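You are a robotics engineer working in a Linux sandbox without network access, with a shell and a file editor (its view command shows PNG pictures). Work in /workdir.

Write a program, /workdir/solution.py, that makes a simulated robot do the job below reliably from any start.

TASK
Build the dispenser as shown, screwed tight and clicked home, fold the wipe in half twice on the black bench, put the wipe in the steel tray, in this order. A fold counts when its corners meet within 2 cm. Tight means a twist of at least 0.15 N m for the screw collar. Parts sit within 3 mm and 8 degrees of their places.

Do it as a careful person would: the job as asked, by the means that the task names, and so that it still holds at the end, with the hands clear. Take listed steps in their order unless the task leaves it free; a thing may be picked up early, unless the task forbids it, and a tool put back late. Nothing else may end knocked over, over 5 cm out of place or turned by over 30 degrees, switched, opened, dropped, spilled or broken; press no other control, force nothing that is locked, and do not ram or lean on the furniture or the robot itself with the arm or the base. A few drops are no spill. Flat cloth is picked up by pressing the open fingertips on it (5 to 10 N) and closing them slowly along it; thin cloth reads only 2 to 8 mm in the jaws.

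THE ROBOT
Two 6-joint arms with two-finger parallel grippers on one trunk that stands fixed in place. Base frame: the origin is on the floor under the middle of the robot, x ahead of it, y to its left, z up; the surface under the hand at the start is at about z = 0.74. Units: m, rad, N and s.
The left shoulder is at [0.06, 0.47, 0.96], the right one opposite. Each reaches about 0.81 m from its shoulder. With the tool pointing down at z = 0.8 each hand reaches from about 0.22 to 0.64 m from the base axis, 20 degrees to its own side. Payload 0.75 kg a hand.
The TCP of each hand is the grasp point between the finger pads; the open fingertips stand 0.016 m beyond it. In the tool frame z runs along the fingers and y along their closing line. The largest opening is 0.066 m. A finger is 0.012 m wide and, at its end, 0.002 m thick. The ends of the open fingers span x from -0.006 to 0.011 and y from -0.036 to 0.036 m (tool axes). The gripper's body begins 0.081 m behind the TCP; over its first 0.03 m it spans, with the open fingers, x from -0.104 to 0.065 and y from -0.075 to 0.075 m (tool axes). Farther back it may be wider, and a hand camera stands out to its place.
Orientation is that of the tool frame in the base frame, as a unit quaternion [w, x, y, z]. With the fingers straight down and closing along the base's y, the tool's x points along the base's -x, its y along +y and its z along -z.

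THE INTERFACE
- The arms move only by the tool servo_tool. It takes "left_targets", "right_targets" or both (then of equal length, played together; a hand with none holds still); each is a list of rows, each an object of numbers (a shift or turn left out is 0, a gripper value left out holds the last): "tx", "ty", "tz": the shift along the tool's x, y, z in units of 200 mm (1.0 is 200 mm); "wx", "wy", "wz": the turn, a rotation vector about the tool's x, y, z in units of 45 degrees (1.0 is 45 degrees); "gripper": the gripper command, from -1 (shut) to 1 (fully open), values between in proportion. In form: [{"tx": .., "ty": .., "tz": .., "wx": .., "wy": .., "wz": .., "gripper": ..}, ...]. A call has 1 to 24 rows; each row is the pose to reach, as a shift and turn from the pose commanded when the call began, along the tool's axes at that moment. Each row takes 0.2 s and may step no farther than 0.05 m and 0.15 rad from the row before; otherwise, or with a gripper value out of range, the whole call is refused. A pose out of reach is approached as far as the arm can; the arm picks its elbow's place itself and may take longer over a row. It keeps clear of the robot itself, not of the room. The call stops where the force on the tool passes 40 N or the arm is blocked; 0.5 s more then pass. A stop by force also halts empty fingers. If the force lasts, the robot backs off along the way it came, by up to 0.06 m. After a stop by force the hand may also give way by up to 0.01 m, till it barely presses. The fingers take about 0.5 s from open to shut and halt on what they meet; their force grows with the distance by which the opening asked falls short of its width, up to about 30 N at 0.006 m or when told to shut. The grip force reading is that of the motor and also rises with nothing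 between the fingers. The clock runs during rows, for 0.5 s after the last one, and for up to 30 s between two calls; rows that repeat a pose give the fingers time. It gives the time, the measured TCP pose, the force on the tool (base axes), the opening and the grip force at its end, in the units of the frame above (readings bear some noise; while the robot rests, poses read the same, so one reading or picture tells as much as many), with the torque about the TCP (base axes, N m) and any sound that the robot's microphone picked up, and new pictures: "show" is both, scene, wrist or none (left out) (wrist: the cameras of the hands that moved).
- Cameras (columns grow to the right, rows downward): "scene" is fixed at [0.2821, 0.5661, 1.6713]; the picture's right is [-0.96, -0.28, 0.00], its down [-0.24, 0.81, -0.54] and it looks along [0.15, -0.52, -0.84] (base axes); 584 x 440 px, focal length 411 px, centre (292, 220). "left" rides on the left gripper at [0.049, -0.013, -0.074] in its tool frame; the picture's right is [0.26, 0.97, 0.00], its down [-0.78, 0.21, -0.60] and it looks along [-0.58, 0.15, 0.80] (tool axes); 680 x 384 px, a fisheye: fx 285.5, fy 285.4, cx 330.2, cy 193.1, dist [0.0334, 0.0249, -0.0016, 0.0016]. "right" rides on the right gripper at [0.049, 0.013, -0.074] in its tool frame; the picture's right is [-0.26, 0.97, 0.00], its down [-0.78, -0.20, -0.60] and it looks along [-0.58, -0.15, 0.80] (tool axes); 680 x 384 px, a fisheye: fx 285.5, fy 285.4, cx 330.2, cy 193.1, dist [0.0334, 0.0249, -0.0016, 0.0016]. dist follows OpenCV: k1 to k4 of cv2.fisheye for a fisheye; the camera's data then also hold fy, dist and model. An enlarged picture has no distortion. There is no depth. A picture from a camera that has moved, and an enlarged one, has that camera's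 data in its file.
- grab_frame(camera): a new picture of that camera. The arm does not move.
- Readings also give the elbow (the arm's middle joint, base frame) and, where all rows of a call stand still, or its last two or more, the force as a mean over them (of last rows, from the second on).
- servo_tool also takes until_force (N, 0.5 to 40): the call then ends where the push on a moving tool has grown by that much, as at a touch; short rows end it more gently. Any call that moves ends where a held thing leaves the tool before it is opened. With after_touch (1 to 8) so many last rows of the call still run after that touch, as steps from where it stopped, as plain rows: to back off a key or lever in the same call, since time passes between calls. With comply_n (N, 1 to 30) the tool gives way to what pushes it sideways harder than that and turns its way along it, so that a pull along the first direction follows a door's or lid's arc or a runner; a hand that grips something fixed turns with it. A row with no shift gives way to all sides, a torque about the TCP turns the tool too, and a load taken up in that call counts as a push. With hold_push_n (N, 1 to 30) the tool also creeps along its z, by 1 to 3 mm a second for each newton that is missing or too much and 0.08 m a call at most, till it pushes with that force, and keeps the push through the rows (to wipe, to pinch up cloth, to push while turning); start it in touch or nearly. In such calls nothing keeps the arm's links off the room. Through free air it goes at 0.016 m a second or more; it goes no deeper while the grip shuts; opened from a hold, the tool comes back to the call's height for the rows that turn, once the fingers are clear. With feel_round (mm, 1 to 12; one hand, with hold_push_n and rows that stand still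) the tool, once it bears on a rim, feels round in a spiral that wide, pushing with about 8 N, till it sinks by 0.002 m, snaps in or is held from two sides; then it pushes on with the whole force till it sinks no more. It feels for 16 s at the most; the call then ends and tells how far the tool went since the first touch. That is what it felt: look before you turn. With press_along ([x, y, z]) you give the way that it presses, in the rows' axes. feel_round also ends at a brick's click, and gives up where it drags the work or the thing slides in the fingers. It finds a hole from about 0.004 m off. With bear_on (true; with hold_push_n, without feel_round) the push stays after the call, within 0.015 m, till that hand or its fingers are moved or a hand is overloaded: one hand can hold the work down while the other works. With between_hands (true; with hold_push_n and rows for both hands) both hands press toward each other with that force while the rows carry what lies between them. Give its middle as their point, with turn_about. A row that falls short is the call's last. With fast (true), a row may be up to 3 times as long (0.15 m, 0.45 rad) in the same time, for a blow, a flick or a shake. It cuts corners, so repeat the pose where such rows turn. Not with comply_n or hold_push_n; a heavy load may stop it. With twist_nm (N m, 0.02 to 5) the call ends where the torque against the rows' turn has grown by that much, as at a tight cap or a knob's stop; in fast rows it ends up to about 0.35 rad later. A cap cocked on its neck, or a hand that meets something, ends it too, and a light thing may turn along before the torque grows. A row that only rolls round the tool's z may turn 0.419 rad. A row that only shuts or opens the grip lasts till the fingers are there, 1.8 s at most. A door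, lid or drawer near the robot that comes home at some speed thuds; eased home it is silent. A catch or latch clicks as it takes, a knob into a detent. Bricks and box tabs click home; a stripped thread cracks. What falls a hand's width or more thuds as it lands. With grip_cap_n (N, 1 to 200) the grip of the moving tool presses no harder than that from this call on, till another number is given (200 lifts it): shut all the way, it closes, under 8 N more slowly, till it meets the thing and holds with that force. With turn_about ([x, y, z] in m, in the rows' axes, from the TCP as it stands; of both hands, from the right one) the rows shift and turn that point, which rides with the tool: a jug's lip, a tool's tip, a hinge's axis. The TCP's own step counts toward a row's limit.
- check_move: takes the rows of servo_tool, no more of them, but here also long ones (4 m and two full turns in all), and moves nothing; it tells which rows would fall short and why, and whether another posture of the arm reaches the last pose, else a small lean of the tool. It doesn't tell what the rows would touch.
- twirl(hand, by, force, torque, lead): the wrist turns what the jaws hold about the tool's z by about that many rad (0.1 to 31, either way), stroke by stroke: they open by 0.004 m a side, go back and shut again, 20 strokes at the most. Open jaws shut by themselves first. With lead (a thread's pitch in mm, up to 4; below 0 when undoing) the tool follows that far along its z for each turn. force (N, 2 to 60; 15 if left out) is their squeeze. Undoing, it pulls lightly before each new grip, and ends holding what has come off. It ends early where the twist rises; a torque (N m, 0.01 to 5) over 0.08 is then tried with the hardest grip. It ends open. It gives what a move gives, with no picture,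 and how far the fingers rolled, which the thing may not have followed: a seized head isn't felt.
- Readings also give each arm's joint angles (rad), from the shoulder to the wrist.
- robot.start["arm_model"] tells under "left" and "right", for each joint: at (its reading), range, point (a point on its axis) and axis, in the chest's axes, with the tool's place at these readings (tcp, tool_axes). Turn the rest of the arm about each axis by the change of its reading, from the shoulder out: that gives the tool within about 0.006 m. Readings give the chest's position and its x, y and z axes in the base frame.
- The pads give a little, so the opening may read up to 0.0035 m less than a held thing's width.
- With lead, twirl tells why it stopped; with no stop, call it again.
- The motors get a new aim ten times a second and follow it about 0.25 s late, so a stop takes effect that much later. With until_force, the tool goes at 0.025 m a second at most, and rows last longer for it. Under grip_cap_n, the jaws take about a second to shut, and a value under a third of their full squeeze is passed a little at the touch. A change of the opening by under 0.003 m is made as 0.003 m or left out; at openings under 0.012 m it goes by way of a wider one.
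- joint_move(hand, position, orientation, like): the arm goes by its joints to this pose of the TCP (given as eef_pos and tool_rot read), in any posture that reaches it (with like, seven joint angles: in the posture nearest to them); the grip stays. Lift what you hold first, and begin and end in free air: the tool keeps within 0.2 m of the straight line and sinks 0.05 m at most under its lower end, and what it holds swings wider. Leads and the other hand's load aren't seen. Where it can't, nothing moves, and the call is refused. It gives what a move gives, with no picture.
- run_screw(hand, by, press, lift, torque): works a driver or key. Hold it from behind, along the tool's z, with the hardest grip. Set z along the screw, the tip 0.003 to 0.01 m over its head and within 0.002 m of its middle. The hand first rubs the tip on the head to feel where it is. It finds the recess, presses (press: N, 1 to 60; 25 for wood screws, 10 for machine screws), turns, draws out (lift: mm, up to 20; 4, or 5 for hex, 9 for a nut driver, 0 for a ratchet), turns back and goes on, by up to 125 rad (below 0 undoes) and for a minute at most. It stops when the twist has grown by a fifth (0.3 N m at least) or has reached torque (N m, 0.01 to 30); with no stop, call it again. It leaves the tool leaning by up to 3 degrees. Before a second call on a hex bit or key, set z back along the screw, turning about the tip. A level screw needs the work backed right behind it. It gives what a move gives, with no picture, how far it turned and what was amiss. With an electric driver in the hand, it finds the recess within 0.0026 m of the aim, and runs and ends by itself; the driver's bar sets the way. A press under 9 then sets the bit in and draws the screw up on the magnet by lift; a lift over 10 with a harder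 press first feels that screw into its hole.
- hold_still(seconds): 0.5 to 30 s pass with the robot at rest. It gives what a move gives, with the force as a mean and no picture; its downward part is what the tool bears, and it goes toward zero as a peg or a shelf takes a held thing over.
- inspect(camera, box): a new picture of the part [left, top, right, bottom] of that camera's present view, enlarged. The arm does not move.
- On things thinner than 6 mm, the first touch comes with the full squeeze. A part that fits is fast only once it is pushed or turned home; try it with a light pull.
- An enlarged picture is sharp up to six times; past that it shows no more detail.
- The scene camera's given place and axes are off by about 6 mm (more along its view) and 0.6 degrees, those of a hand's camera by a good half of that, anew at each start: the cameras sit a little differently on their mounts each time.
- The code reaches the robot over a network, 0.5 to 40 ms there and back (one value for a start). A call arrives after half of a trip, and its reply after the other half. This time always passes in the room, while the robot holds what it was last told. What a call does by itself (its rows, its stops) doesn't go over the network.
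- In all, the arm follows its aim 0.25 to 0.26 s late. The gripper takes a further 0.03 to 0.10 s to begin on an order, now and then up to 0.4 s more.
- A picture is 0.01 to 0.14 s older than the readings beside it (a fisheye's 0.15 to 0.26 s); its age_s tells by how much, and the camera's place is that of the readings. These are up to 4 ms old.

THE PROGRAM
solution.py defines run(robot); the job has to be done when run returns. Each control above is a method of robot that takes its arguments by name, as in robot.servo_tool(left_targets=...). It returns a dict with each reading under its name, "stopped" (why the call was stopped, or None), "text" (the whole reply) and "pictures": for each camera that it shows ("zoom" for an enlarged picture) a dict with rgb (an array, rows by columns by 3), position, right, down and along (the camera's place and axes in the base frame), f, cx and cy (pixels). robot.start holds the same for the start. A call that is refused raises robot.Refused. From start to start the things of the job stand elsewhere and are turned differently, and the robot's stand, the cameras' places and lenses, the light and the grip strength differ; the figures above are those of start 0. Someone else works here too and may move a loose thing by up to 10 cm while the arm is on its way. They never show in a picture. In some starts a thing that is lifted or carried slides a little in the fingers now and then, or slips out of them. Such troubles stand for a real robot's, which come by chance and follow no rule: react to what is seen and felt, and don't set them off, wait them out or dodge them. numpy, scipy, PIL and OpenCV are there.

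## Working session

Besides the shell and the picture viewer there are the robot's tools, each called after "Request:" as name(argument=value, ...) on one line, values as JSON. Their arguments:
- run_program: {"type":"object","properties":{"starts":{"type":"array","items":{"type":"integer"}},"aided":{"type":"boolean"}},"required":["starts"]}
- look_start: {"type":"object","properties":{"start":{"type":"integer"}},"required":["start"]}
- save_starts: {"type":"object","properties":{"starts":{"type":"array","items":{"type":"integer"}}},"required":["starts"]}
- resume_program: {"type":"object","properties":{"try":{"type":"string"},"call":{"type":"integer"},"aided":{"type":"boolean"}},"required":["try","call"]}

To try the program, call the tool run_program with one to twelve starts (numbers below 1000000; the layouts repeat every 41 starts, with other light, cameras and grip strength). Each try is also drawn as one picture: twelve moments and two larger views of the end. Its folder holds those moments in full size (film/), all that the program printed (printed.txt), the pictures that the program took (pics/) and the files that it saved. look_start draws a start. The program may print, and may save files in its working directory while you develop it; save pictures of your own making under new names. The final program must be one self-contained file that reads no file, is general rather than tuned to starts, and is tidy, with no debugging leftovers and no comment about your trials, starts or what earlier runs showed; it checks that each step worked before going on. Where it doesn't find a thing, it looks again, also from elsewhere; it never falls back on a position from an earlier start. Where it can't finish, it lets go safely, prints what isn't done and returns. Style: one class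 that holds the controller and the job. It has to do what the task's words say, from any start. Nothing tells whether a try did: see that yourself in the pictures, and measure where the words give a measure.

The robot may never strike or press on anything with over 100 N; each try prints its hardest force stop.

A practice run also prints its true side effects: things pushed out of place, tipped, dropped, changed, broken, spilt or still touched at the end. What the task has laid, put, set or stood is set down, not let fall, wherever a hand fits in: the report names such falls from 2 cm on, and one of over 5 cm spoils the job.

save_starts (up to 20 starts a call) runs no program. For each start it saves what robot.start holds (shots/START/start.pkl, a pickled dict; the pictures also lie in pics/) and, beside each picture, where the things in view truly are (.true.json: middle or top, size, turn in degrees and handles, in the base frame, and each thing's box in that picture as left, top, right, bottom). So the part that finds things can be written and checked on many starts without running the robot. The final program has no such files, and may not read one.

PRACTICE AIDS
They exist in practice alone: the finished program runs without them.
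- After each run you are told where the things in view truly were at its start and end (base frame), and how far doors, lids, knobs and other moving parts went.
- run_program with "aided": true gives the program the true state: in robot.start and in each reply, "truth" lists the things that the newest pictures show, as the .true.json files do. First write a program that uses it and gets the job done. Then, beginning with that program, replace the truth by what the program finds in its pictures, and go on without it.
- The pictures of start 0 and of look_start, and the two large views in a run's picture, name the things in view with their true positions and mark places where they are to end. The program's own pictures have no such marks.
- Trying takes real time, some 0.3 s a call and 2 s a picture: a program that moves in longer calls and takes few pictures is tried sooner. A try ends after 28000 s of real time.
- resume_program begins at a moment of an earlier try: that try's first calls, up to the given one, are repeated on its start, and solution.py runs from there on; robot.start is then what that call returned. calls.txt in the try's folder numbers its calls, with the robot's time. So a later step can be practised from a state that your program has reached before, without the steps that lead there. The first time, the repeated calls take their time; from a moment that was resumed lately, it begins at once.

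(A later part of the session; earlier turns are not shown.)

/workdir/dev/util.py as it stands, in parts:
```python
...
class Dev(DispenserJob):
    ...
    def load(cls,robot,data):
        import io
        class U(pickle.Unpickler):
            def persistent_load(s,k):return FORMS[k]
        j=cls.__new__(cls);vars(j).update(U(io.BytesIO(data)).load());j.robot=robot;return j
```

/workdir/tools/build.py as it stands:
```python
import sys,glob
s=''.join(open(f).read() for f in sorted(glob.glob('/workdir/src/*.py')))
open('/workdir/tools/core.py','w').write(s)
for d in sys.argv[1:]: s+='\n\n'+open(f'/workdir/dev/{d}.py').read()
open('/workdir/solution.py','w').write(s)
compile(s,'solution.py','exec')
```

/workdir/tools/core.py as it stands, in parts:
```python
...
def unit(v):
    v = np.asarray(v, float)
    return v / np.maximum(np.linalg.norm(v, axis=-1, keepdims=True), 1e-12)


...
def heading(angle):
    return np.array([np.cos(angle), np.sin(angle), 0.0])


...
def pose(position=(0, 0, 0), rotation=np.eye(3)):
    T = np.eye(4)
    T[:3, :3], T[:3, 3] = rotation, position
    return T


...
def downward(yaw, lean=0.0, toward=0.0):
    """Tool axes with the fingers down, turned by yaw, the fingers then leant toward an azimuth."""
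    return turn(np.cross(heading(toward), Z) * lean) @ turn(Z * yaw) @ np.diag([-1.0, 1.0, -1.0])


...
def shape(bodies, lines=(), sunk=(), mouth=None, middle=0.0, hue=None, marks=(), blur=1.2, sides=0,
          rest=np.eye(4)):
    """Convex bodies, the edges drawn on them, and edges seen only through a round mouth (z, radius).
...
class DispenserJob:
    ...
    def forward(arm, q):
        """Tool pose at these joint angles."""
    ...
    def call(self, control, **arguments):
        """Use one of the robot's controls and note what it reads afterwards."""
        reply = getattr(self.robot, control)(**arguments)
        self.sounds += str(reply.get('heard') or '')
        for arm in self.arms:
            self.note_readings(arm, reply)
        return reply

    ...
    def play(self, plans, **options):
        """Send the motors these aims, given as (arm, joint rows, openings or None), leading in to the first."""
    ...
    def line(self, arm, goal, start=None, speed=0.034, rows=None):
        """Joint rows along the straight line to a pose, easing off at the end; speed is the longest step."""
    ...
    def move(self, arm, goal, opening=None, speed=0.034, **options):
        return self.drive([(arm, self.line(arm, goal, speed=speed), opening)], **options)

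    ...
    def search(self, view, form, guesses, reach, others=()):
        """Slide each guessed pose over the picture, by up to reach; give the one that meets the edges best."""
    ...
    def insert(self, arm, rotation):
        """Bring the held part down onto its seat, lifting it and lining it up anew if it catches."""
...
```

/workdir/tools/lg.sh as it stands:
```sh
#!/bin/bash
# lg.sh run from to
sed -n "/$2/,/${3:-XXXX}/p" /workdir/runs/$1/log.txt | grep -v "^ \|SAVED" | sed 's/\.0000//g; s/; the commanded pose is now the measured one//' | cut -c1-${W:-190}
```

View /workdir/tmp/a.png

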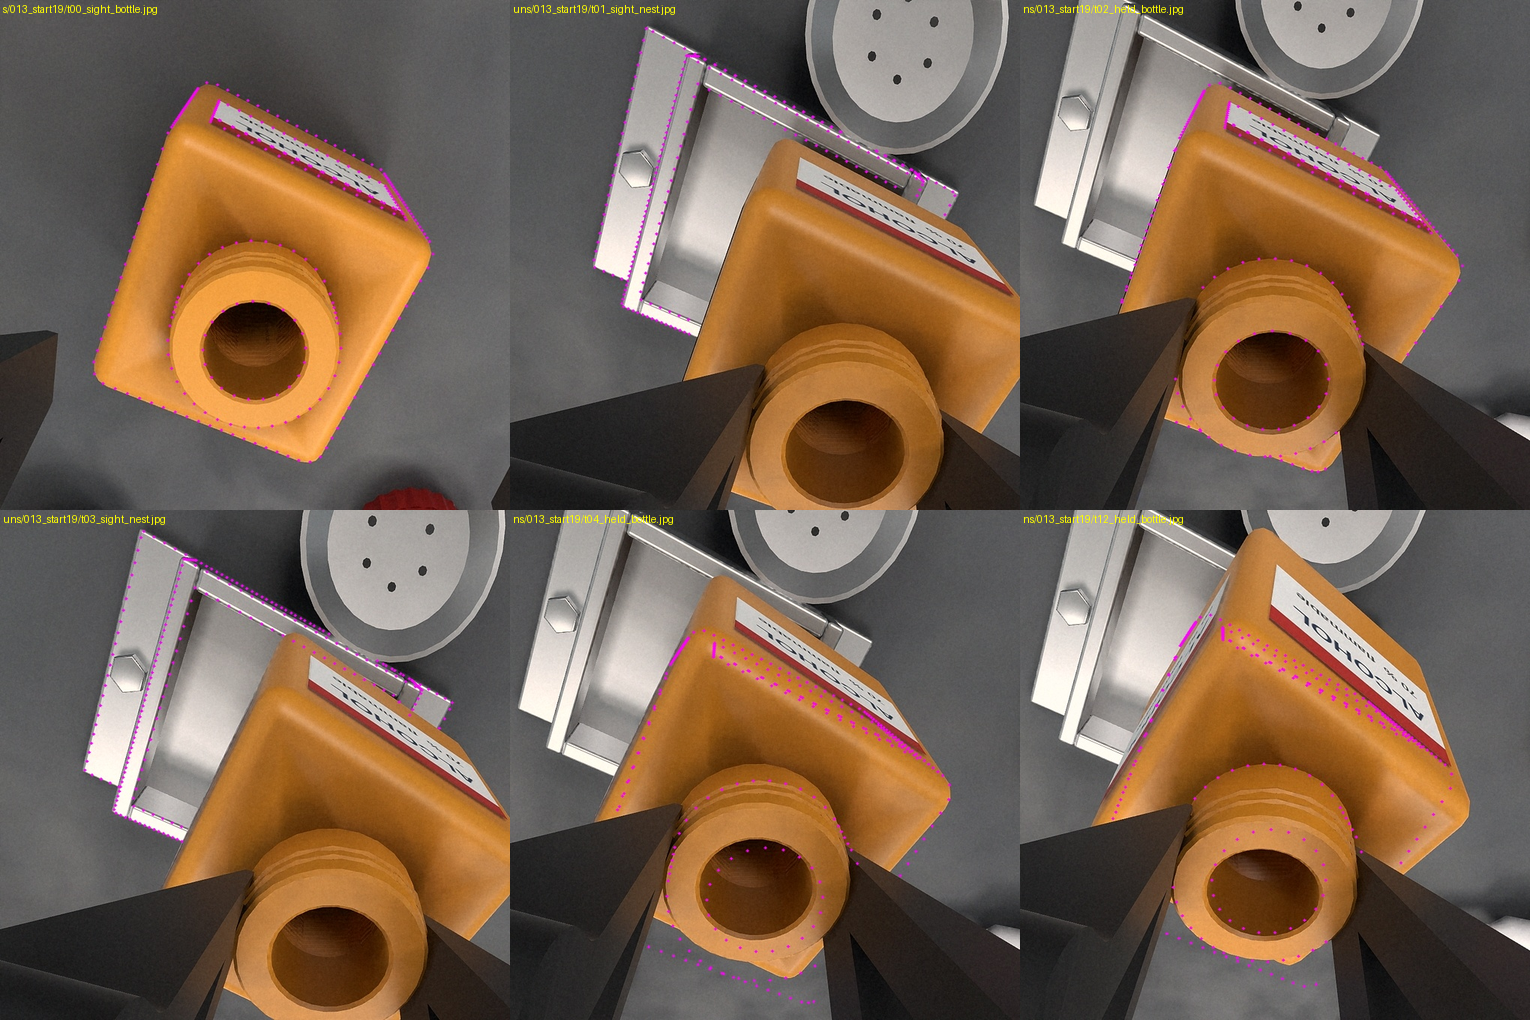

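```bash
cd /workdir && W=200 tools/lg.sh 013_start5 "plan collar" "MISHAP" | head -64
```

```text
138 228s plan collar 0.9776 0 [-0.257  0.773  1.417  0.005  0.896  1.509] [-0.428  0.434  1.704  0.005  0.948  1.353]
141 235s sight collar sup 0.88 n 310 [-0.2  0.1  0.1  0.3 -0.6  7.8] at [0.55  0.347 0.747] #16
143 238s lower 0.0120 [-1.2 -0.9 10.7] 3.1000
144 239s lower 0 [4.4 0.3 1.2] 3
144 239s settle [-4.4 -0.3 -1.2]
145 241s settle [ 0.7 -0.6  1. ]
146 242s gripped 0.0398 [ 0.   0.4 -0.7 -1.4  2.3  1.8]
150 248s sight stem sup 0.91 n 341 [-0.4 -0.2  1.2 -8.5  4.2 36.7] at [0.466 0.291 0.867] #17
151 248s held collar sup 0.87 n 260 [-0.4 -0.1  1.1  2.6 10.4  6.3] at [0.491 0.269 0.894] #18
153 252s settle [-0.7 -0.  -0.6]
154 253s settle [ 1.2 -0.3 -0.9]
155 254s settle [-0.5 -1.  -0.9]
156 255s settle [ 0.8  0.1 -1.1]
157 256s settle [-1.1 -0.5 -1. ]
159 257s TRUTH collar over bottle [0.466 0.294 0.787] 0 -90 (pump [ 1.  0. 27.] 0 156) (collar [ 2.  0. 79.] 1 2) #19
160 259s nudged 0.0170 [ 2.1 -0.5 24.8  2.4  3.3 -6.3] 6.5000
161 259s TRUTH collar down bottle [0.466 0.294 0.787] 0 -90 (pump [ 2.  0. 27.] 0 156) (collar [ 5. -2. 73.] 0 2) #20
165 264s sight stem sup 0.92 n 341 [ 0.4  0.2  1.2 -8.6  2.4 28.4] at [0.466 0.291 0.867] #21
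166 264s held collar sup 0.89 n 259 [-0.  -0.  -0.1 -0.3  0.   3.3] at [0.49  0.269 0.895] #22
168 267s settle [ 0.4 -0.5  0.5]
169 268s settle [0.6 0.6 0.6]
170 269s settle [-0.1 -0.3  0.3]
171 269s TRUTH collar over bottle [0.466 0.294 0.787] 0 -90 (pump [ 1.  0. 27.] 0 156) (collar [ 3.  0. 77.] 0 2) #23
172 271s nudged 0.0170 [ 2.3 -0.7 24.6 -1.4 -4.8 -3.4] 4.3000
173 271s TRUTH collar down bottle [0.466 0.294 0.787] 0 -90 (pump [ 2.  0. 27.] 0 156) (collar [ 5. -2. 73.] 0 2) #24
177 276s sight stem sup 0.89 n 341 [ 0.4  0.2  1.  -7.6  3.1 28.1] at [0.467 0.291 0.867] #25
178 276s held collar sup 0.90 n 260 [-0.  -0.  -0.  -0.7 -0.4  2.2] at [0.491 0.268 0.895] #26
180 280s settle [ 1.1 -2.3  0. ]
181 281s settle [-0.4  0.4 -0.1]
182 282s settle [-0.4  0.4 -0.1]
183 283s settle [-0.4  0.4 -0.1]
184 284s settle [-0.4  0.4 -0.2]
186 285s TRUTH collar over bottle [0.466 0.294 0.787] 0 -90 (pump [ 1.  0. 27.] 0 156) (collar [ 2. -1. 78.] 0 3) #27
187 287s nudged 0.0170 [ 2.9 -0.4 24.5 -3.5 -3.4 -3.5] 6.9000
188 287s TRUTH collar down bottle [0.466 0.294 0.787] 0 -90 (pump [ 2.  0. 27.] 0 156) (collar [ 4. -1. 73.] 0 2) #28
192 292s sight stem sup 0.91 n 341 [ 0.1  0.1  1.2 -5.8  3.3 13.5] at [0.467 0.291 0.867] #29
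193 292s held collar sup 0.89 n 260 [-0.   0.  -0.  -0.6 -0.3  0.5] at [0.49  0.268 0.893] #30
195 295s settle [ 1.4 -1.   0.5]
196 296s settle [0.5 0.3 0.1]
197 298s settle [-1.1  0.2  0.1]
198 299s settle [-1.1  0.2  0.1]
199 300s settle [-1.   0.3  0. ]
201 301s TRUTH collar over bottle [0.466 0.294 0.787] 0 -90 (pump [ 1.  0. 27.] 0 156) (collar [ 4. -2. 78.] 0 3) #31
202 303s nudged 0.0170 [ 2.7 -0.7 24.3  0.8 -2.9 -0.5] 5.1000
203 303s TRUTH collar down bottle [0.466 0.294 0.787] 0 -90 (pump [ 2.  0. 27.] 0 156) (collar [ 6. -3. 73.] 0 2) #32
207 307s sight stem sup 0.91 n 341 [ 0.4  0.   1.  -5.8  3.4 41.3] at [0.467 0.291 0.867] #33
208 307s held collar sup 0.88 n 257 [-0.   0.   0.   0.1 -0.4 -1.1] at [0.49  0.267 0.894] #34
210 311s settle [ 0.8 -1.5  1. ]
211 312s settle [-0.4 -0.4  0.7]
212 312s TRUTH collar over bottle [0.466 0.294 0.787] 0 -90 (pump [ 1.  0. 27.] 0 156) (collar [ 5. -1. 77.] 0 3) #35
213 314s nudged 0.0170 [ 1.  -0.2 24.7 -3.2  1.6  6.4] 5.1000
214 314s TRUTH collar down bottle [0.466 0.294 0.787] 0 -90 (pump [ 2.  0. 28.] 0 156) (collar [ 5. -1. 73.] 0 3) #36
218 319s sight stem sup 0.89 n 341 [-0.   0.4  1.  -4.3  2.  32.3] at [0.467 0.291 0.867] #37
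219 319s held collar sup 0.89 n 258 [-0.   0.  -0.   0.1 -0.3 -1.5] at [0.491 0.268 0.893] #38
221 322s settle [ 0.6 -0.7  0.3]
222 324s settle [ 0.1 -0.5  0.2]
223 324s TRUTH collar over bottle [0.466 0.294 0.787] 0 -90 (pump [ 1.  0. 27.] 0 156) (collar [ 3.  1. 77.] 0 3) #39
224 325s nudged 0.0170 [ 2.3 -0.9 24.7  4.4  1.9  6.7] 9.1000
225 325s TRUTH collar down bottle [0.466 0.294 0.787] 1 -90 (pump [ 2. -1. 28.] 1 156) (collar [ 5. -1. 73.] 0 3) #40
226 327s MISHAP the collar would not go on
```

```bash
cd /workdir && for s in 43 8 51 11 53 16 14 13 47 5 1; do echo "== $s"; grep -h "nudged\|plan \|MISHAP" runs/013_start$s/log.txt | awk '{ if ($3=="plan") printf "\n %s p=%s:", $4, $6; else if ($3=="MISHAP") printf " MISHAP"; else {gsub(/\[/,""); printf " (%s %s %s|%s)", $5,$6,$7,$4*1000} }' | head -12; echo; done
```

```text
== 43

 bottle p=0.0000: (0.5 0.3 11.8|9.5)
 pump p=-1.2217: (-1.3 -0. 62.7|64.5)
 collar p=-0.6981: (1.5 0. 19.3|17)
 sleeve p=0.0000: (3.2 -1.2 28.3|20.7) (0.7 0.1 20.4|20.7)
 dish p=0.1745: (1.2 0.9 2.6|-1.2)
 cover p=-0.6981: (3.4 -0.9 6.4|-1.7) (1.6 -0.2 1.2|-1.7)
== 8

 pump p=-1.9199:
 bottle p=0.0000: (-1.5 1.3 10.8|9.5)
 pump p=-1.0472: (-0.8 1.4 63.6|64.5)
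 collar p=-0.1745: (1.7 -0.4 26.2|17) (2. -0.7 25.6|17) (-0.2 0.5 18.4|17)
 sleeve p=-0.3491: (1.6 -1.3 28.1|20.7) (-0.4 -0.2 21.5|20.7)
 dish p=-0.1745: (-0.5 0.2 0.8|-1.2)
 cover p=0.0000: (0.4 -0.3 0.9|-1.7)
== 51

 bottle p=0.0000: (-1.5 0.2 9.9|9.5)
 pump p=0.8727: (-0.1 0.1 65.2|64.5)
 collar p=-0.1745: (2.6 -1.8 26.|17) (1.2 -0.1 19.6|17)
 sleeve p=-0.3491: (3.8 -1.3 28.7|20.7) (2. -0.7 27.7|20.7) (-0.4 -0.4 19.8|20.7)
 dish p=0.1745: (2.2 -1.5 7.|-1.2) (1.5 -1.1 7.4|-1.2) (0.5 -0.4 2.|-1.2)
 cover p=0.1745: (1. -0.7 6.1|-1.7) (0.4 -0.1 5.9|-1.7) (0.6 -0.9 0.2|-1.7)
== 11

 bottle p=0.0000: (-0.1 -1.2 10.6|9.5)
 pump p=-0.6981: (-0.2 0.3 62.4|64.5)
 collar p=0.1745: (0.6 -0.7 18.6|17)
 sleeve p=0.0000: (-0.6 1.4 21.|20.7)
 dish p=-0.1745: (1.9 -0.9 7.1|-1.2) (-0.1 -0.1 0.5|-1.2)
 cover p=0.0000: (2.2 -0.7 7.|-1.7) (2.7 -0.8 7.|-1.7) (3.8 -1.3 6.7|-1.7) (1. -1.1 4.5|-1.7)
== 53

 bottle p=0.0000: (0.3 -0.6 9.9|9.5)
 pump p=-0.6981: (-0.1 -0. 64.2|64.5)
 collar p=-0.1745: (-1.2 0.3 16.2|17)
 sleeve p=-0.5236: (-0.4 0.1 21.5|20.7)
 dish p=0.0000: (1.7 -0. 5.9|-1.2) (3.9 -0.7 7.1|-1.2) (1.8 -0.4 6.4|-1.2) (1.9 -1.3 7.1|-1.2) (2.5 -0.4 7.|-1.2) (1.2 -0.7 1.9|-1.2)
 cover p=-0.1745: MISHAP
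 cover p=0.1745: (1.2 -0. 6.|-1.7) (1.9 -0.4 6.1|-1.7) (0.6 -0.7 4.3|-1.7)
== 16

 cover p=-0.8727:
 bottle p=-0.5236: (-0.7 -1.3 17.2|9.5) (-0.2 -1.3 17.5|9.5) (-0.1 0.6 10.5|9.5)
 pump p=-0.8727: (-0.1 0.3 65.8|64.5)
 collar p=0.0000: (-0.1 0.6 16.8|17)
 sleeve p=-0.3491: MISHAP
 sleeve p=-0.3491: (2.9 -1.3 28.5|20.7) (-0.2 1. 21.5|20.7)
 dish p=0.0000: (1.5 -0.6 7.|-1.2) (1.2 -0.6 6.7|-1.2) (-0.3 -0.4 2.|-1.2)
 cover p=0.0000: (1. -0.8 5.4|-1.7) (2.3 -1.9 7.|-1.7) (0.4 -0.6 1.|-1.7)
== 14

 pump p=1.3963:
 bottle p=0.0000: (0.1 1. 11.2|9.5)
 pump p=0.8727: (0.2 0. 65.9|64.5)
 collar p=-0.3491: (-0.3 -0.2 14.8|17)
 sleeve p=0.0000: (-0.2 1.3 19.7|20.7)
 dish p=-0.3491: (1.3 -0.9 3.4|-1.2)
 cover p=-0.1745: (1.6 -2.1 3.9|-1.7)
== 13

 pump p=-1.9199:
 bottle p=-0.3491: (1. -1.4 16.6|9.5) (1.4 -1. 16.6|9.5) (-0.4 0.5 10.6|9.5)
 pump p=0.8727: (1.5 0.2 67.1|64.5)
 collar p=-0.3491: (0.2 -0.8 18.5|17)
 sleeve p=-0.3491: (-0.4 1. 20.2|20.7)
 dish p=-0.3491: (0.2 0.7 0.9|-1.2)
 cover p=-0.3491: (-0.4 0.5 6.1|-1.7) (2. -0.7 6.3|-1.7) (1.4 -0.2 6.2|-1.7) (2. -1.5 6.5|-1.7) (2.4 -1.2 6.2|-1.7) (2.1 -0.6 6.2|-1.7) MISHAP MISHAP MISHAP MISHAP MISHAP MISHAP
== 47

 bottle p=-0.1745: (0.7 -1.4 14.3|9.5)
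 pump p=0.8727: (2.2 0.1 67.1|64.5)
 collar p=-0.3491: (-0.4 0. 19.2|17)
 sleeve p=-0.6981: (-0.6 1.6 22.1|20.7)
 dish p=-0.3491: (0.3 1. 4.2|-1.2)
 cover p=-0.1745: (-0.7 1.1 5.1|-1.7) (0.8 -0.1 6.4|-1.7) (0.9 -1.1 7.2|-1.7) (1.5 -0.1 6.2|-1.7) (1.1 -0.8 6.7|-1.7) (0.4 -0.9 6.6|-1.7) MISHAP MISHAP MISHAP MISHAP MISHAP MISHAP
== 5

 pump p=1.2217:
 bottle p=0.0000: (0.7 -0.2 17.5|9.5) (1.1 -0.3 17.3|9.5) (-0.8 0.4 11.3|9.5)
 pump p=0.8727: (0.4 -0.6 63.7|64.5)
 collar p=0.0000: (2.1 -0.5 24.8|17) (2.3 -0.7 24.6|17) (2.9 -0.4 24.5|17) (2.7 -0.7 24.3|17) (1. -0.2 24.7|17) (2.3 -0.9 24.7|17) MISHAP MISHAP MISHAP MISHAP MISHAP MISHAP
== 1

 pump p=-1.5708:
 bottle p=0.0000: (2.7 -1.7 18.6|9.5) (1.5 0.2 11.7|9.5)
 pump p=0.8727: MISHAP
 pump p=0.8727: MISHAP
 pump p=0.8727: MISHAP
 pump p=0.8727: MISHAP
 pump p=0.8727: MISHAP
 pump p=0.8727: MISHAP
```

```bash
cd /workdir && cat > tmp/e1.py <<'E'
import sys,re,glob,pickle;sys.path.insert(0,'tools')
from off import *
def arr(s):return np.array([float(x) for x in s.split()])
for name in ('collar','sleeve','dish','cover'):
  print(name)
  for s in (43,8,51,11,53,16,14,13,47,5):
    d=f'runs/013_start{s}/';L=open(d+'log.txt').read().split('\n');att=0;out=[];sg=None
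    for i,l in enumerate(L):
        if ' plan '+name in l:att=0;pitch=l.split()[5]
        m=re.search(r'sight (stem|dish) sup (\S+) n (\d+) \[(.*?)\].*#(\d+)',l)
        if m:sg=(arr(m[4]),int(m[5]),m[2],m[3])
        m=re.search(r'held %s sup (\S+) n \d+ \[(.*?)\].*#(\d+)'%name,l)
        if m:hd=int(m[3])
        m=re.search(r'settle \[(.*?)\]',l)
        if m:miss=arr(m[1]);ns=i
        m=re.search(r'TRUTH %s over bottle \[.*?\] (\d+).*pump \[(.*?)\] (\d+).*%s \[(.*?)\] (\d+)'%(name,name),l)
        if m:
            t=pickle.load(open(d+'t%02d.pkl'%hd,'rb'));cam=t['view']['pose'][:3,3];P=t['fit']['pose'][:3,3]
            u=unit((P-cam)[:2]);v=np.array([-u[1],u[0]])
            e=(arr(m[4])-arr(m[2]))[:2]+miss[:2]-heading(att*np.pi/2)[:2]*1.2*(att>1)
            five=all('settle' in L[ns-k] for k in range(5))
            t2=pickle.load(open(d+'t%02d.pkl'%sg[1],'rb'));Q=t2['fit']['pose'][:3,3]
            if att==0:head=f'  s{s} p={pitch[:5]} aside=({(Q-P)[:2]@u*1e3:.0f},{(Q-P)[:2]@v*1e3:.0f}) n={sg[3]} dz={sg[0][2]} tilt={m[5]}'
            out.append('(%.1f %.1f)%s'%(e@u,e@v,'?' if five else ''));att+=1
    if out:print(head,*out)
E
python tmp/e1.py
```

```text
collar
  s43 p=-0.69 aside=(-18,3) n=313 dz=0.7 tilt=1 (0.8 -0.6)
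  s8 p=-0.17 aside=(-28,14) n=341 dz=-0.4 tilt=0 (-1.8 -1.0) (-1.2 -0.7) (-1.6 -0.4)
  s51 p=-0.17 aside=(-31,1) n=341 dz=0.2 tilt=0 (-1.8 -0.0) (-2.9 0.5)
  s11 p=0.174 aside=(-30,-14) n=341 dz=-0.3 tilt=1 (0.7 -0.7)?
  s53 p=-0.17 aside=(-29,-3) n=341 dz=1.3 tilt=0 (-1.5 2.0)?
  s16 p=0.000 aside=(-25,-20) n=341 dz=1.8 tilt=0 (-1.3 0.3)
  s14 p=-0.34 aside=(-17,8) n=317 dz=0.6 tilt=1 (-0.2 1.5)
  s13 p=-0.34 aside=(-18,0) n=319 dz=0.4 tilt=1 (1.0 -0.4)
  s47 p=-0.34 aside=(-18,-3) n=320 dz=0.4 tilt=1 (-1.7 1.0)?
  s5 p=0.000 aside=(-23,-25) n=341 dz=1.2 tilt=1 (0.5 -0.1)? (0.3 1.9) (0.6 1.8)? (0.5 2.0)? (1.5 2.4) (0.7 2.1)
sleeve
  s43 p=0.000 aside=(-10,-14) n=341 dz=0.6 tilt=0 (0.6 0.1)? (0.6 -0.8)
  s8 p=-0.34 aside=(-21,-7) n=323 dz=1.0 tilt=0 (-0.7 0.7) (-0.7 0.6)
  s51 p=-0.34 aside=(13,26) n=327 dz=0.8 tilt=0 (-2.4 0.7)? (-1.6 1.0) (-2.0 1.3)
  s11 p=0.000 aside=(-16,-10) n=341 dz=2.6 tilt=0 (0.1 0.5)
  s53 p=-0.52 aside=(-0,3) n=324 dz=0.8 tilt=0 (-1.1 -0.2)
  s16 p=-0.34 aside=(-21,15) n=320 dz=-0.2 tilt=0 (0.4 0.9)? (0.2 0.3)
  s14 p=0.000 aside=(-11,-8) n=341 dz=-0.3 tilt=0 (0.4 0.2)
  s13 p=-0.34 aside=(-18,7) n=319 dz=0.4 tilt=0 (-0.7 0.3)
  s47 p=-0.69 aside=(-20,7) n=325 dz=0.5 tilt=0 (-0.2 -0.1)
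dish
  s43 p=0.174 aside=(-29,-8) n=341 dz=-1.0 tilt=0 (0.9 -0.5)
  s8 p=-0.17 aside=(-19,4) n=341 dz=0.4 tilt=1 (-0.4 1.1)
  s51 p=0.174 aside=(-28,-16) n=341 dz=-1.1 tilt=0 (-1.4 1.5)? (-1.6 1.4)? (-1.7 1.0)
  s11 p=-0.17 aside=(-17,-8) n=339 dz=0.2 tilt=0 (-0.1 -0.6)? (0.1 0.1)
  s53 p=0.000 aside=(-26,-20) n=341 dz=-0.3 tilt=0 (-1.4 -0.9) (-1.5 -0.1) (-0.5 -0.5)? (-0.6 -0.7) (-0.4 0.4)? (-0.4 -0.3)
  s16 p=0.000 aside=(-24,-22) n=341 dz=-0.5 tilt=0 (0.8 -0.1) (1.4 0.7) (1.0 0.3)?
  s14 p=-0.34 aside=(-31,8) n=325 dz=0.7 tilt=0 (-1.1 0.4)
  s13 p=-0.34 aside=(-18,-2) n=320 dz=0.4 tilt=0 (-0.9 -0.1)
  s47 p=-0.34 aside=(-16,-3) n=318 dz=0.3 tilt=0 (0.1 0.1)
cover
  s43 p=-0.69 aside=(-20,46) n=454 dz=-0.1 tilt=0 (0.3 -0.0) (-0.5 -0.9)
  s8 p=0.000 aside=(-21,44) n=431 dz=0.3 tilt=1 (-0.9 -0.2)
  s51 p=0.174 aside=(-5,49) n=377 dz=0.2 tilt=0 (-0.5 1.4) (-0.2 0.4) (-0.2 0.9)?
  s11 p=0.000 aside=(-19,47) n=431 dz=-0.0 tilt=0 (-1.0 2.0) (0.3 2.8)? (-0.3 0.9) (-0.2 1.5)
  s53 p=0.174 aside=(-38,-32) n=478 dz=-0.0 tilt=0 (-0.2 -0.7) (-0.8 -0.3) (-0.5 -0.2)
  s16 p=0.000 aside=(-38,-34) n=452 dz=-0.0 tilt=1 (0.1 -0.2)? (0.9 0.5)? (0.3 -0.4)
  s14 p=-0.17 aside=(-26,45) n=471 dz=0.1 tilt=1 (-0.1 1.1)
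  s13 p=-0.34 aside=(-4,50) n=412 dz=0.2 tilt=1 (-0.4 -0.4) (-0.2 -0.5) (-0.7 -0.9) (-1.0 -0.1) (-0.4 0.7) (-0.0 0.2)
  s47 p=-0.17 aside=(-14,-51) n=329 dz=-0.2 tilt=1 (-0.3 -0.3)? (-0.3 0.2) (-1.3 -0.7) (-0.4 -0.2)? (-0.7 -1.1) (-1.2 0.5)?
```

```bash
cd /workdir && for s in 43 8 51 11 53 16 14 13 47; do echo "== $s"; sed -n '/plan dish/,$p' runs/013_start$s/log.txt | grep "nudged\|lower -\|press\|heard\|TRUTH.* \(down\|done\)\|MISHAP" | sed 's/bottle \[[^]]*\]//; s/\.0000//g; s/^[0-9]* [0-9]*s//; s/  */ /g; s/TRUTH//; s/(pump[^)]*)//' | awk '/nudged/{buf=""} {buf=buf "|" $0} /done|MISHAP/{print buf; buf=""}' | cut -c1-620 | head -3; done
```

```text
== 43
| nudged -0.0012 [ 1.2 0.9 2.6 14.8 4.8 -2.5] 1.4000| lower -0.0020 [1.7 1.1 2.5] 0.7000|  dish down 0 0  (dish [ 0. 0. 88.] 0 -65) #41| press 10 [ 0.9 1.4 2.4 -22.4 12. 19.4] [-4.3 4.9 12.7]|  dish pressed 0 0  (dish [ 0. 0. 88.] 0 -64) #42| !! servo_tool heard: snap| press 17 [ -0.2 1.6 1.2 -54.3 32.2 44. ] [ 7.2 -1.2 20.2]|  dish pressed 0 0  (dish [ 0. 0. 87.] 0 -63) #43|  dish done 0 1  (dish [ 0. 1. 87.] 0 -63) #45
| nudged -0.0017 [ 1.6 -0.2 1.2 -10. 19.4 17.3] 0.9000| lower -0.0020 [ 2.5 -0.4 1.6] -1.3000|  cover down 1 0  (cover [ 1. 0. 99.] 0 -60) #54| !! servo_tool heard: snap| press 10 [ -0.1 1. -0.1 45.2 -30.5 -32.9] [-0.8 -3.1 16.6]|  cover pressed 0 0  (cover [-1. 0. 98.] 2 -62) #55|  cover done 0 0  (cover [ 0. 0. 98.] 0 -62) #57
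== 8
| nudged -0.0012 [-0.5 0.2 0.8 6.5 17.1 -0.5] 1.8000| lower -0.0020 [ 0.1 -0.2 0.7] 0.6000|  dish down 0 90  (dish [ 0. 0. 88.] 1 -87) #51| press 10 [-0.6 0.6 0.6 2.5 -1.2 -7.7] [ 0.1 -2. 11.4]|  dish pressed 0 90  (dish [ 0. 0. 88.] 0 -88) #52| press 17 [ -1.5 1. 0.1 10.1 -0.4 -18.1] [ 4.3 -3.3 17.7]|  dish pressed 0 90  (dish [ 0. 0. 88.] 0 -88) #53| !! servo_tool heard: snap| press top 18 [ 0.3 1.4 7.5 14.2 -4. -17.2] [ 2.7 -2.5 19.6]|  dish pressed 0 90  (dish [ 0. 1. 87.] 3 -89) #54|  dish done 0 90  (dish [ 1. 0. 87.] 0 -89) #56
| nudged -0.0017 [ 0.4 -0.3 0.9 6. 10.5 1.2] 1.7000| lower -0.0020 [ 0.8 -0.9 1. ] 2.1000|  cover down 0 90  (cover [ 1. 0. 99.] 1 -17) #61| press 10 [ 0.4 -0.7 0.4 -2.6 -1.3 1.7] [-0.6 0.2 13.3]|  cover pressed 0 90  (cover [ 1. 0. 98.] 1 -17) #62| !! servo_tool heard: snap| press 17 [ 0.4 -0.7 -0.5 0.1 -0.1 1.8] [ 3.2 -1.1 20.3]|  cover pressed 0 90  (cover [ 1. 0. 98.] 1 -17) #63|  cover done 0 90  (cover [ 1. 0. 98.] 0 -17) #65
== 51
| nudged -0.0012 [ 0.5 -0.4 2. 2.3 10.3 -2.1] 2.4000| lower -0.0020 [ 0.9 -0.7 1.9] 5.2000|  dish down 0 0  (dish [ 0. 0. 88.] 0 -163) #57| press 10 [ 0.7 -1.2 1.4 -20.6 2.5 9.1] [ 0.9 0.4 17.4]|  dish pressed 0 0  (dish [ 0. 0. 88.] 1 -162) #58| !! servo_tool heard: snap| press 17 [ 0.5 -2. 0.3 -47.9 15.4 34.9] [ 3.2 1.9 22. ]|  dish pressed 0 0  (dish [ 0. 0. 87.] 0 -160) #59|  dish done 0 0  (dish [ 0. 0. 87.] 0 -160) #61
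| nudged -0.0017 [ 0.6 -0.9 0.2 6.1 8.1 -0.3] 0.9000| lower -0.0020 [ 1.2 -1.4 0.3] -0.1000|  cover down 0 0  (cover [ 0. 0. 99.] 1 5) #74| press 10 [ 0.9 -1.9 -0.4 -9.9 0.2 3.3] [-0.9 2.9 14.5]|  cover pressed 0 0  (cover [ 0. -1. 98.] 1 5) #75| !! servo_tool heard: snap| press 17 [ 1.1 -1.5 -1.3 -22. 6. 17.9] [ 5.4 0.6 23.6]|  cover pressed 0 0  (cover [ 0. -1. 98.] 0 6) #76|  cover done 0 0  (cover [ 0. 0. 98.] 0 6) #78
== 11
| nudged -0.0012 [-0.1 -0.1 0.5 7.5 6.1 0.1] 0.4000| lower -0.0020 [ 0.7 -1.3 0.4] 0.3000|  dish down 1 89  (dish [ 1. -2. 89.] 0 170) #41| press 10 [ 0.1 -0.9 0.1 -10.9 12. 7.2] [-1.6 3.2 10.7]|  dish pressed 0 89  (dish [ 0. -1. 88.] 1 171) #42| !! servo_tool heard: snap| press 17 [ -0.2 -0.5 -0.8 -19.7 21.8 18.8] [ 5.9 -3.6 18. ]|  dish pressed 0 89  (dish [ 0. 0. 87.] 1 171) #43|  dish done 0 89  (dish [ 0. 0. 87.] 0 171) #45
| nudged -0.0017 [ 1. -1.1 4.5 6.7 2. -5.1] 1.6000|  cover down 0 89  (cover [ 0. -4. 102.] 11 -163) #62| press 10 [ 1.1 -0.3 4.1 12.2 -1. -7.9] [ 1.4 -0.3 12.6]|  cover pressed 0 89  (cover [ 0. -3. 102.] 11 -164) #63| press 17 [ 1.1 -0.2 3.6 10.8 -5.2 -7.7] [ 4.3 -5.1 21.5]|  cover pressed 0 89  (cover [ 0. -3. 102.] 12 -164) #64| lower -0.0030 [ 0.8 -1. 2.8] 11.2000| press top 18 [ 0.4 0.3 2.3 4.7 -13.6 -8.9] [-0.2 -2.1 21.2]|  cover pressed 0 89  (cover [ 0. -2. 101.] 9 -164) #65| press top 25 [ -0.2 0.8 2.3 11.6 -20.7 -14.4] [ 4.4 -5.3 28.8]|  cover pressed 0 89  (cover [ 0. -3. 101.] 9 -164) #66| press top 
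== 53
| nudged -0.0012 [ 1.2 -0.7 1.9 11. 4.4 -0.5] 4.6000| lower -0.0020 [ 1.7 -0.3 2. ] 3.8000|  dish down 1 -180  (dish [ 2. 0. 88.] 0 -140) #57| press 10 [ 1.1 -0.3 1.3 1.4 -2.9 -3.4] [ 1.5 -0.8 16. ]|  dish pressed 0 -180  (dish [ 1. 0. 88.] 0 -140) #58| press 17 [ 0.9 -0.4 1.1 1.4 -3. -3.4] [-0.2 -1. 19.5]|  dish pressed 0 -180  (dish [ 1. 0. 88.] 0 -140) #59| !! servo_tool heard: snap| press top 18 [ 2.2 -0.2 7. 0.1 -11.2 -7.7] [-0.8 -0.6 20.6]|  dish pressed 0 180  (dish [ 1. 0. 87.] 2 -140) #60|  dish done 0 -180  (dish [ 0. 0. 87.] 0 -140) #62
| MISHAP the cover has been moved
| nudged -0.0017 [ 0.6 -0.7 4.3 4.2 8.2 1.2] 2.5000|  cover down 0 -180  (cover [ 0. -1. 103.] 6 148) #76| press 10 [ 0.8 1.9 3.1 19.4 4.1 -8.6] [ 1.1 -1.9 12.7]|  cover pressed 1 -180  (cover [ 0. 0. 102.] 9 147) #77| press 17 [ 0.7 1. 2.2 40.7 -9.3 -34.6] [ 2. -4.5 20.4]|  cover pressed 0 179  (cover [ -1. -1. 101.] 9 146) #78| lower -0.0030 [ 1.2 -0.6 0.9] 9.6000| !! servo_tool heard: snap| press top 18 [ -0. 5.6 -0.6 35.4 -17.7 -23.8] [ 2. -3.1 23.5]|  cover pressed 2 179  (cover [ 0. 3. 97.] 3 145) #79|  cover done 0 179  (cover [ 0. 0. 98.] 0 146) #81
== 16
| nudged -0.0012 [-0.3 -0.4 2. 8.5 10.7 1.3] -0.5000| lower -0.0020 [ 0.6 -0.2 1.4] 1.6000|  dish down 0 -91  (dish [-1. 0. 88.] 0 5) #56| press 10 [ 0.7 -0. 1.2 -3.9 -3.5 -6.5] [ 4.4 -2.2 15.1]|  dish pressed 0 -91  (dish [-1. 0. 88.] 0 5) #57| !! servo_tool heard: snap| press 17 [ 0.4 0.1 0.4 -5.8 -3.2 -6.4] [-2.6 1.2 18.9]|  dish pressed 0 -91  (dish [-2. 0. 87.] 0 5) #58|  dish done 0 -91  (dish [-1. 0. 87.] 0 5) #60
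| nudged -0.0017 [ 0.4 -0.6 1. 5.7 8.3 -2.2] 0.3000| lower -0.0020 [ 0.8 -0.6 1. ] 0.8000|  cover down 0 -91  (cover [-1. 0. 99.] 1 -56) #73| press 10 [-0.4 -0.5 0.8 -2.3 -0.5 3.5] [ 3.3 -2.1 13.5]|  cover pressed 0 -91  (cover [-2. 0. 99.] 0 -56) #74| !! servo_tool heard: snap| press 17 [-1.1 0.5 -0.4 -3.5 5.8 7.3] [-0.7 0.4 17. ]|  cover pressed 1 -91  (cover [-2. 0. 98.] 0 -56) #75|  cover done 0 -91  (cover [-1. 0. 98.] 0 -56) #77
== 14
| nudged -0.0012 [ 1.3 -0.9 3.4 -7. 1.1 -9.4] 1.3000| lower -0.0020 [ 1.3 -0.6 0.7] 4.3000|  dish down 0 89  (dish [ 0. 0. 88.] 0 -20) #39| press 10 [ 0.6 -0.9 0.1 -37.2 16.1 24.1] [ 1.1 3.3 15. ]|  dish pressed 0 89  (dish [ 0. 1. 88.] 1 -18) #40| !! servo_tool heard: snap| press 17 [ -0.5 -1.1 -1.3 -86.7 51.2 60.1] [ 2.4 3.3 21. ]|  dish pressed 0 90  (dish [-1. 1. 87.] 0 -17) #41|  dish done 0 90  (dish [ 0. 1. 87.] 0 -16) #43
| nudged -0.0017 [ 1.6 -2.1 3.9 0.8 5. 3.3] 4.9000|  cover down 0 90  (cover [ 2. 0. 102.] 8 -148) #48| press 10 [ 1.3 -1.9 3.2 6.3 2.6 3.9] [-0.4 0.8 12.1]|  cover pressed 0 90  (cover [ 1. 0. 101.] 9 -148) #49| press 17 [ 1.5 -1.7 2.7 10.3 0.9 -0.2] [ 4.5 -4.8 19.3]|  cover pressed 0 90  (cover [ 1. -1. 101.] 10 -148) #50| lower -0.0030 [ 0.8 -1.7 2.8] 8.4000| press top 18 [ -1.4 -1. 2.1 3. -5.2 -12. ] [ 2.3 -2.5 19. ]|  cover pressed 0 90  (cover [ 1. 0. 101.] 9 -148) #51| press top 25 [ -2.1 -0.3 1.9 12.4 -4.8 -17.5] [-1.1 -0.3 24.3]|  cover pressed 0 90  (cover [ 1. 1. 101.] 9 -148) #52| press top 31 [ -2.6 
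== 13
| nudged -0.0012 [ 0.2 0.7 0.9 5.9 -0.7 0.8] 0.3000| lower -0.0020 [ 1.2 -0.5 0.8] 2.3000|  dish down 0 88  (dish [ 1. 0. 88.] 0 -102) #49| press 10 [ 0.3 -0.2 0.1 -10.5 8. 5.6] [ 3.7 -1.5 10.8]|  dish pressed 0 88  (dish [-1. 1. 88.] 1 -102) #50| !! servo_tool heard: snap| press 17 [ -2. 0.5 -0.7 -24.7 28.6 18.4] [ 6.9 -3.7 18.7]|  dish pressed 1 89  (dish [-2. 1. 87.] 2 -101) #51|  dish done 0 90  (dish [ 0. 1. 87.] 0 -100) #53
| nudged -0.0017 [ 2.1 -0.6 6.2 -0.7 -3.9 0.5] 1.4000|  cover down 0 90  (cover [ 2. 1. 105.] 0 -151) #78| MISHAP the cover would not go on
| MISHAP the cover is nowhere to be seen
== 47
| nudged -0.0012 [ 0.3 1. 4.2 2.3 -0.9 1.9] 0.4000| lower -0.0020 [0.7 0.1 1.5] 3|  dish down 0 89  (dish [-1. 0. 89.] 0 -140) #43| press 10 [ -0.3 0.8 0.8 -10.1 8.8 9.9] [ 2.4 -0.1 10.8]|  dish pressed 0 89  (dish [-2. 0. 88.] 1 -139) #44| !! servo_tool heard: snap| press 17 [ -2.9 1.5 -0.2 -26. 35.6 24.6] [ 7.7 -4.9 18.7]|  dish pressed 2 90  (dish [-3. 0. 87.] 2 -138) #45|  dish done 0 90  (dish [-1. 0. 87.] 0 -138) #47
| nudged -0.0017 [ 0.4 -0.9 6.6 -5. 0.7 3.4] 4|  cover down 0 90  (cover [ -1. 1. 104.] 1 -60) #72| MISHAP the cover would not go on
| MISHAP the cover is nowhere to be seen
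```

```bash
cd /workdir && cat > dev/fine1.py <<'E'
def run(robot):
    j=Dev(robot);L=j.left;log=[]
    try:
        j.move(L,pose([0.47,0.28,0.93],downward(-0.4)),relax=True)
        j.move(L,pose([0.46,0.27,0.90],downward(-0.3)),relax=True)
        c0=L.command.copy()
        def go(c,tag,how):
            if how=='servo':j.play([(L,np.array([c]),None)])
            else:
                T=j.forward(L,c);x,y,z,w=Rotation.from_matrix(T[:3,:3]).as_quat().tolist()
                j.call('joint_move',hand='left',position=T[:3,3].tolist(),orientation=[w,x,y,z],like=L.posture);L.command=c.copy()
            log.append((tag,how,c-c0,L.q-c0,j.clock))
        stairs=np.r_[np.arange(0,10),np.arange(10,-10,-1),np.arange(-10,1)]
        for how in('servo','joint'):
            for k,st in((4,0.001),(3,0.0012),(1,0.0022)):
                for s in stairs:go(c0+np.eye(6)[k]*s*st,k,how)
    except Exception:print(traceback.format_exc()[-400:])
    pickle.dump(log,open('fine.pkl','wb'))
E
python tools/build.py util fine1
```

```text
(no output)
```

Request:
run_program(starts=[5,13], aided=true)

```text
start 5: the program ran to its end; ended at 179 s after 248 calls; force stops 0; side effects: none; picture: runs/014_start5/film.png
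truly, at the start (base frame, m): dispenser bottle middle [0.329, 0.372, 0.783], turned -122.0 degrees; dispenser pump middle [0.407, 0.229, 0.752], turned 114.0 degrees; travel lock sleeve middle [0.506, 0.435, 0.752], turned -59.0 degrees; screw collar middle [0.55, 0.349, 0.747], turned -7.0 degrees; pump dish middle [0.59, 0.232, 0.75], turned -10.0 degrees; dust cover middle [0.525, 0.525, 0.747], turned 112.0 degrees; wipe middle [0.513, 0.013, 0.74], its own corners [[0.36, 0.174, 0.741], [0.353, -0.129, 0.741], [0.657, -0.141, 0.741], [0.663, 0.161, 0.741]], 100% lying open; black bench top [0.602, 0.05, 0.74], turned -90.0 degrees; tray top [0.46, -0.285, 0.744], turned -90.0 degrees; pump stand middle [0.585, 0.44, 0.779], turned -90.0 degrees; steel tray middle [0.46, -0.285, 0.751], turned -90.0 degrees; dispenser leaflet middle [0.79, 0.221, 0.873], turned -92.0 degrees
truly, at the end (base frame, m): dispenser bottle middle [0.329, 0.372, 0.783], turned -122.0 degrees; dispenser pump middle [0.407, 0.229, 0.752], turned 114.0 degrees; travel lock sleeve middle [0.506, 0.435, 0.752], turned -59.0 degrees; screw collar middle [0.55, 0.349, 0.747], turned -7.0 degrees; pump dish middle [0.59, 0.232, 0.75], turned -10.0 degrees; dust cover middle [0.525, 0.525, 0.747], turned 112.0 degrees; wipe middle [0.513, 0.013, 0.74], its own corners [[0.36, 0.174, 0.741], [0.353, -0.129, 0.741], [0.657, -0.141, 0.741], [0.663, 0.161, 0.741]], 100% lying open; black bench top [0.602, 0.05, 0.74], turned -90.0 degrees; pump stand middle [0.585, 0.44, 0.779], turned -90.0 degrees; dispenser leaflet middle [0.79, 0.221, 0.873], turned -92.0 degrees; steel tray middle [0.46, -0.285, 0.751], turned -90.0 degrees

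start 13: the program ran to its end; ended at 183 s after 248 calls; force stops 0; side effects: none; picture: runs/014_start13/film.png
truly, at the start (base frame, m): dispenser bottle middle [0.567, 0.309, 0.783], turned 61.0 degrees; dispenser pump middle [0.657, 0.096, 0.752], turned 50.0 degrees; travel lock sleeve middle [0.425, 0.389, 0.752], turned 105.0 degrees; screw collar middle [0.656, 0.394, 0.747], turned 179.0 degrees; pump dish middle [0.446, 0.088, 0.75], turned -73.0 degrees; dust cover middle [0.434, 0.177, 0.747], turned -101.0 degrees; wipe middle [0.525, -0.128, 0.74], its own corners [[0.361, 0.021, 0.741], [0.376, -0.281, 0.741], [0.68, -0.271, 0.741], [0.664, 0.031, 0.741]], 100% lying open; black bench top [0.702, -0.1, 0.74], turned -90.0 degrees; tray top [0.56, -0.435, 0.744], turned -90.0 degrees; brass thumb nut middle [0.515, 0.915, 0.748], turned -90.0 degrees; plug-in silencer middle [0.65, 0.812, 0.766], turned -90.0 degrees; suction cup middle [0.65, 0.856, 0.768], turned -90.0 degrees; suction cup middle [0.65, 0.902, 0.768], turned -90.0 degrees
truly, at the end (base frame, m): dispenser bottle middle [0.567, 0.309, 0.783], turned 61.0 degrees; dispenser pump middle [0.657, 0.096, 0.752], turned 50.0 degrees; travel lock sleeve middle [0.425, 0.389, 0.752], turned 105.0 degrees; screw collar middle [0.656, 0.394, 0.747], turned 179.0 degrees; pump dish middle [0.446, 0.088, 0.75], turned -73.0 degrees; dust cover middle [0.434, 0.177, 0.747], turned -101.0 degrees; wipe middle [0.525, -0.128, 0.74], its own corners [[0.361, 0.021, 0.741], [0.376, -0.281, 0.741], [0.68, -0.271, 0.741], [0.664, 0.031, 0.741]], 100% lying open; black bench top [0.702, -0.1, 0.74], turned -90.0 degrees; tray top [0.56, -0.435, 0.744], turned -90.0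 degrees; pump stand middle [0.685, 0.29, 0.779], turned -90.0 degrees; dispenser leaflet middle [0.855, 0.076, 0.873], turned -94.0 degrees
```

```bash
cd /workdir && python -c "import matplotlib" 2>&1; cat > tmp/e2.py <<'E'
import pickle,numpy as np
np.set_printoptions(precision=1,suppress=True,linewidth=250)
for s in (5,13):
    log=pickle.load(open(f'runs/014_start{s}/fine.pkl','rb'))
    for how in('servo','joint'):
        for k in(4,3,1):
            if s==13 and k==3:continue
            r=[l for l in log if l[0]==k and l[1]==how];c=np.array([l[2] for l in r])*1e3;q=np.array([l[3] for l in r])*1e3
            print(s,how,k,'others ptp',np.ptp(q,axis=0));print(' '.join('%.1f'%x for x in q[:,k]))
E
python tmp/e2.py
```

```text
Traceback (most recent call last):
  File "<string>", line 1, in <module>
    import matplotlib
ModuleNotFoundError: No module named 'matplotlib'
5 servo 4 others ptp [ 1.1  3.1  3.3  2.7 19.3  3.6]
-1.2 -1.2 -1.0 -1.0 -1.0 6.3 8.8 9.0 9.0 9.0 9.3 9.3 9.1 9.1 9.4 9.3 6.7 7.3 5.4 5.7 5.8 2.5 2.5 -1.3 -1.4 -1.2 -0.9 -6.8 -6.8 -6.8 -6.8 -6.8 -6.7 -9.6 -9.7 -9.9 -9.5 -9.6 -2.8 -2.8 -2.9
5 servo 3 others ptp [ 1.8  2.6  3.5 11.6  6.4  3.1]
0.0 4.1 4.1 4.1 2.7 2.7 2.7 2.7 6.8 6.8 6.8 6.9 6.9 6.9 6.9 7.6 7.6 7.6 7.6 7.6 8.2 8.2 0.7 0.7 0.7 -3.4 -3.4 -3.4 -3.4 -3.4 -3.4 -3.4 -3.4 -3.4 -3.4 -3.4 -3.4 -3.4 -0.7 -0.7 -0.7
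5 servo 1 others ptp [ 1.9 19.5  7.4  5.4 14.4  3.8]
12.6 12.8 13.3 13.2 13.2 13.6 17.2 18.8 17.8 23.2 24.5 24.5 25.4 23.5 24.1 26.0 26.0 25.1 24.9 24.5 24.1 24.6 21.7 22.2 21.5 21.5 20.4 16.2 6.9 8.7 8.7 8.5 8.2 8.2 6.6 7.7 7.7 7.6 6.7 6.5 6.8
5 joint 4 others ptp [ 1.7  6.3  8.   5.4 13.7  3.4]
-1.1 1.0 0.5 0.2 2.4 1.8 3.0 2.9 2.4 2.1 4.1 3.2 2.7 2.2 0.1 -0.4 2.2 4.6 4.6 4.6 4.4 4.1 6.5 -6.5 -7.2 -4.6 -4.6 -5.1 -5.1 -5.0 -5.0 -4.8 -4.8 -4.8 -4.8 -5.1 -5.0 -5.1 -5.4 -5.9 -3.3
5 joint 3 others ptp [ 1.6  1.3  2.7 16.4  7.9  3.1]
1.4 1.4 1.4 1.4 1.5 1.5 6.3 6.3 6.3 6.9 6.9 6.9 6.9 6.9 6.9 9.0 9.0 9.0 6.9 9.0 6.9 6.9 6.9 0.1 0.1 -7.5 -7.5 -7.5 -7.5 -7.5 -7.5 -7.5 -7.5 -7.5 -7.5 -7.5 -7.5 -2.7 -2.7 -2.7 -2.7
5 joint 1 others ptp [ 1.4 22.3  5.3  6.8 13.1  4.3]
13.6 14.2 14.1 14.2 15.0 16.9 17.5 17.0 26.8 27.7 28.5 28.8 29.0 28.5 28.6 28.6 28.3 28.1 28.1 28.7 28.9 28.2 28.1 26.6 23.7 18.1 18.3 15.9 15.6 9.0 9.3 8.7 8.2 8.8 7.0 7.7 7.9 7.2 6.9 6.9 6.7
13 servo 4 others ptp [ 1.4  2.2  5.3  6.1 21.2 11.3]
-7.2 -7.2 -7.3 -7.5 -7.4 -0.4 0.9 1.2 3.9 4.3 11.5 12.0 9.8 10.3 8.5 8.2 8.8 8.8 8.9 -6.4 -6.5 -6.6 -4.6 -4.6 -4.4 -4.1 -4.1 -3.9 -9.2 -9.2 -9.2 -9.3 -9.3 -9.1 -9.1 -9.3 -9.3 -9.1 -3.2 -3.3 -3.2
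13 servo 1 others ptp [ 2.4 25.7  3.9  5.5 12.7  3.9]
13.9 14.8 14.3 14.5 15.9 16.6 19.7 24.2 24.3 28.5 31.4 31.5 31.8 31.4 32.2 30.8 30.4 31.5 31.3 31.5 31.7 30.3 23.8 23.9 22.9 18.3 17.4 16.0 15.9 13.4 8.6 8.3 6.5 6.8 8.1 6.7 6.9 7.5 7.2 7.0 6.6
13 joint 4 others ptp [ 2.   5.3  3.7  2.8 14.9  3. ]
-3.2 -3.5 -2.1 -2.1 0.2 -0.1 2.0 1.7 4.2 5.9 5.6 5.6 7.8 7.5 6.3 6.3 6.3 6.3 5.2 5.2 4.9 4.9 5.1 -0.2 -2.9 -2.9 -2.9 -3.1 -4.4 -4.4 -4.7 -4.5 -4.8 -4.8 -4.8 -5.1 -6.8 -7.1 -0.5 1.8 1.9
13 joint 1 others ptp [ 1.9 21.2  6.7  7.7 15.5  4.3]
14.4 14.7 14.7 14.2 15.6 16.9 17.4 18.7 24.8 25.8 26.0 26.3 26.9 24.9 25.5 25.9 26.4 26.1 26.2 26.8 26.8 24.7 25.1 22.3 21.9 21.9 18.6 17.9 16.8 13.2 8.7 8.0 7.8 5.6 5.8 7.1 6.7 5.9 7.6 6.5 6.6
```

```bash
cd /workdir && cat > tmp/e2.py <<'E'
import pickle,numpy as np,cv2
W=1500;H=150;ims=[]
for s in (5,13):
    log=pickle.load(open(f'runs/014_start{s}/fine.pkl','rb'))
    c=np.array([l[2] for l in log])*1e3;q=np.array([l[3] for l in log])*1e3
    for k in range(1,6):
        im=np.full((H-40,W,3),255,np.uint8);h=im.shape[0];off=np.median(q[:,k]-c[:,k]) if k in(1,2) else 0
        for g in(-10,-5,0,5,10):cv2.line(im,(0,int(h/2-g*4)),(W,int(h/2-g*4)),(225,225,225))
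        for v,col in((c[:,k],(0,160,0)),(q[:,k]-off,(0,0,255))):
            cv2.polylines(im,[np.c_[np.arange(len(v))*6,h/2-v*4].astype(np.int32)],False,col,1,cv2.LINE_AA)
        cv2.putText(im,f'{s} j{k} {off:.0f}',(2,12),0,0.4,(0,0,0));im[-1]=0;ims.append(im)
cv2.imwrite('tmp/a.png',np.vstack(ims))
E
python tmp/e2.py
```

```text
(no output)
```

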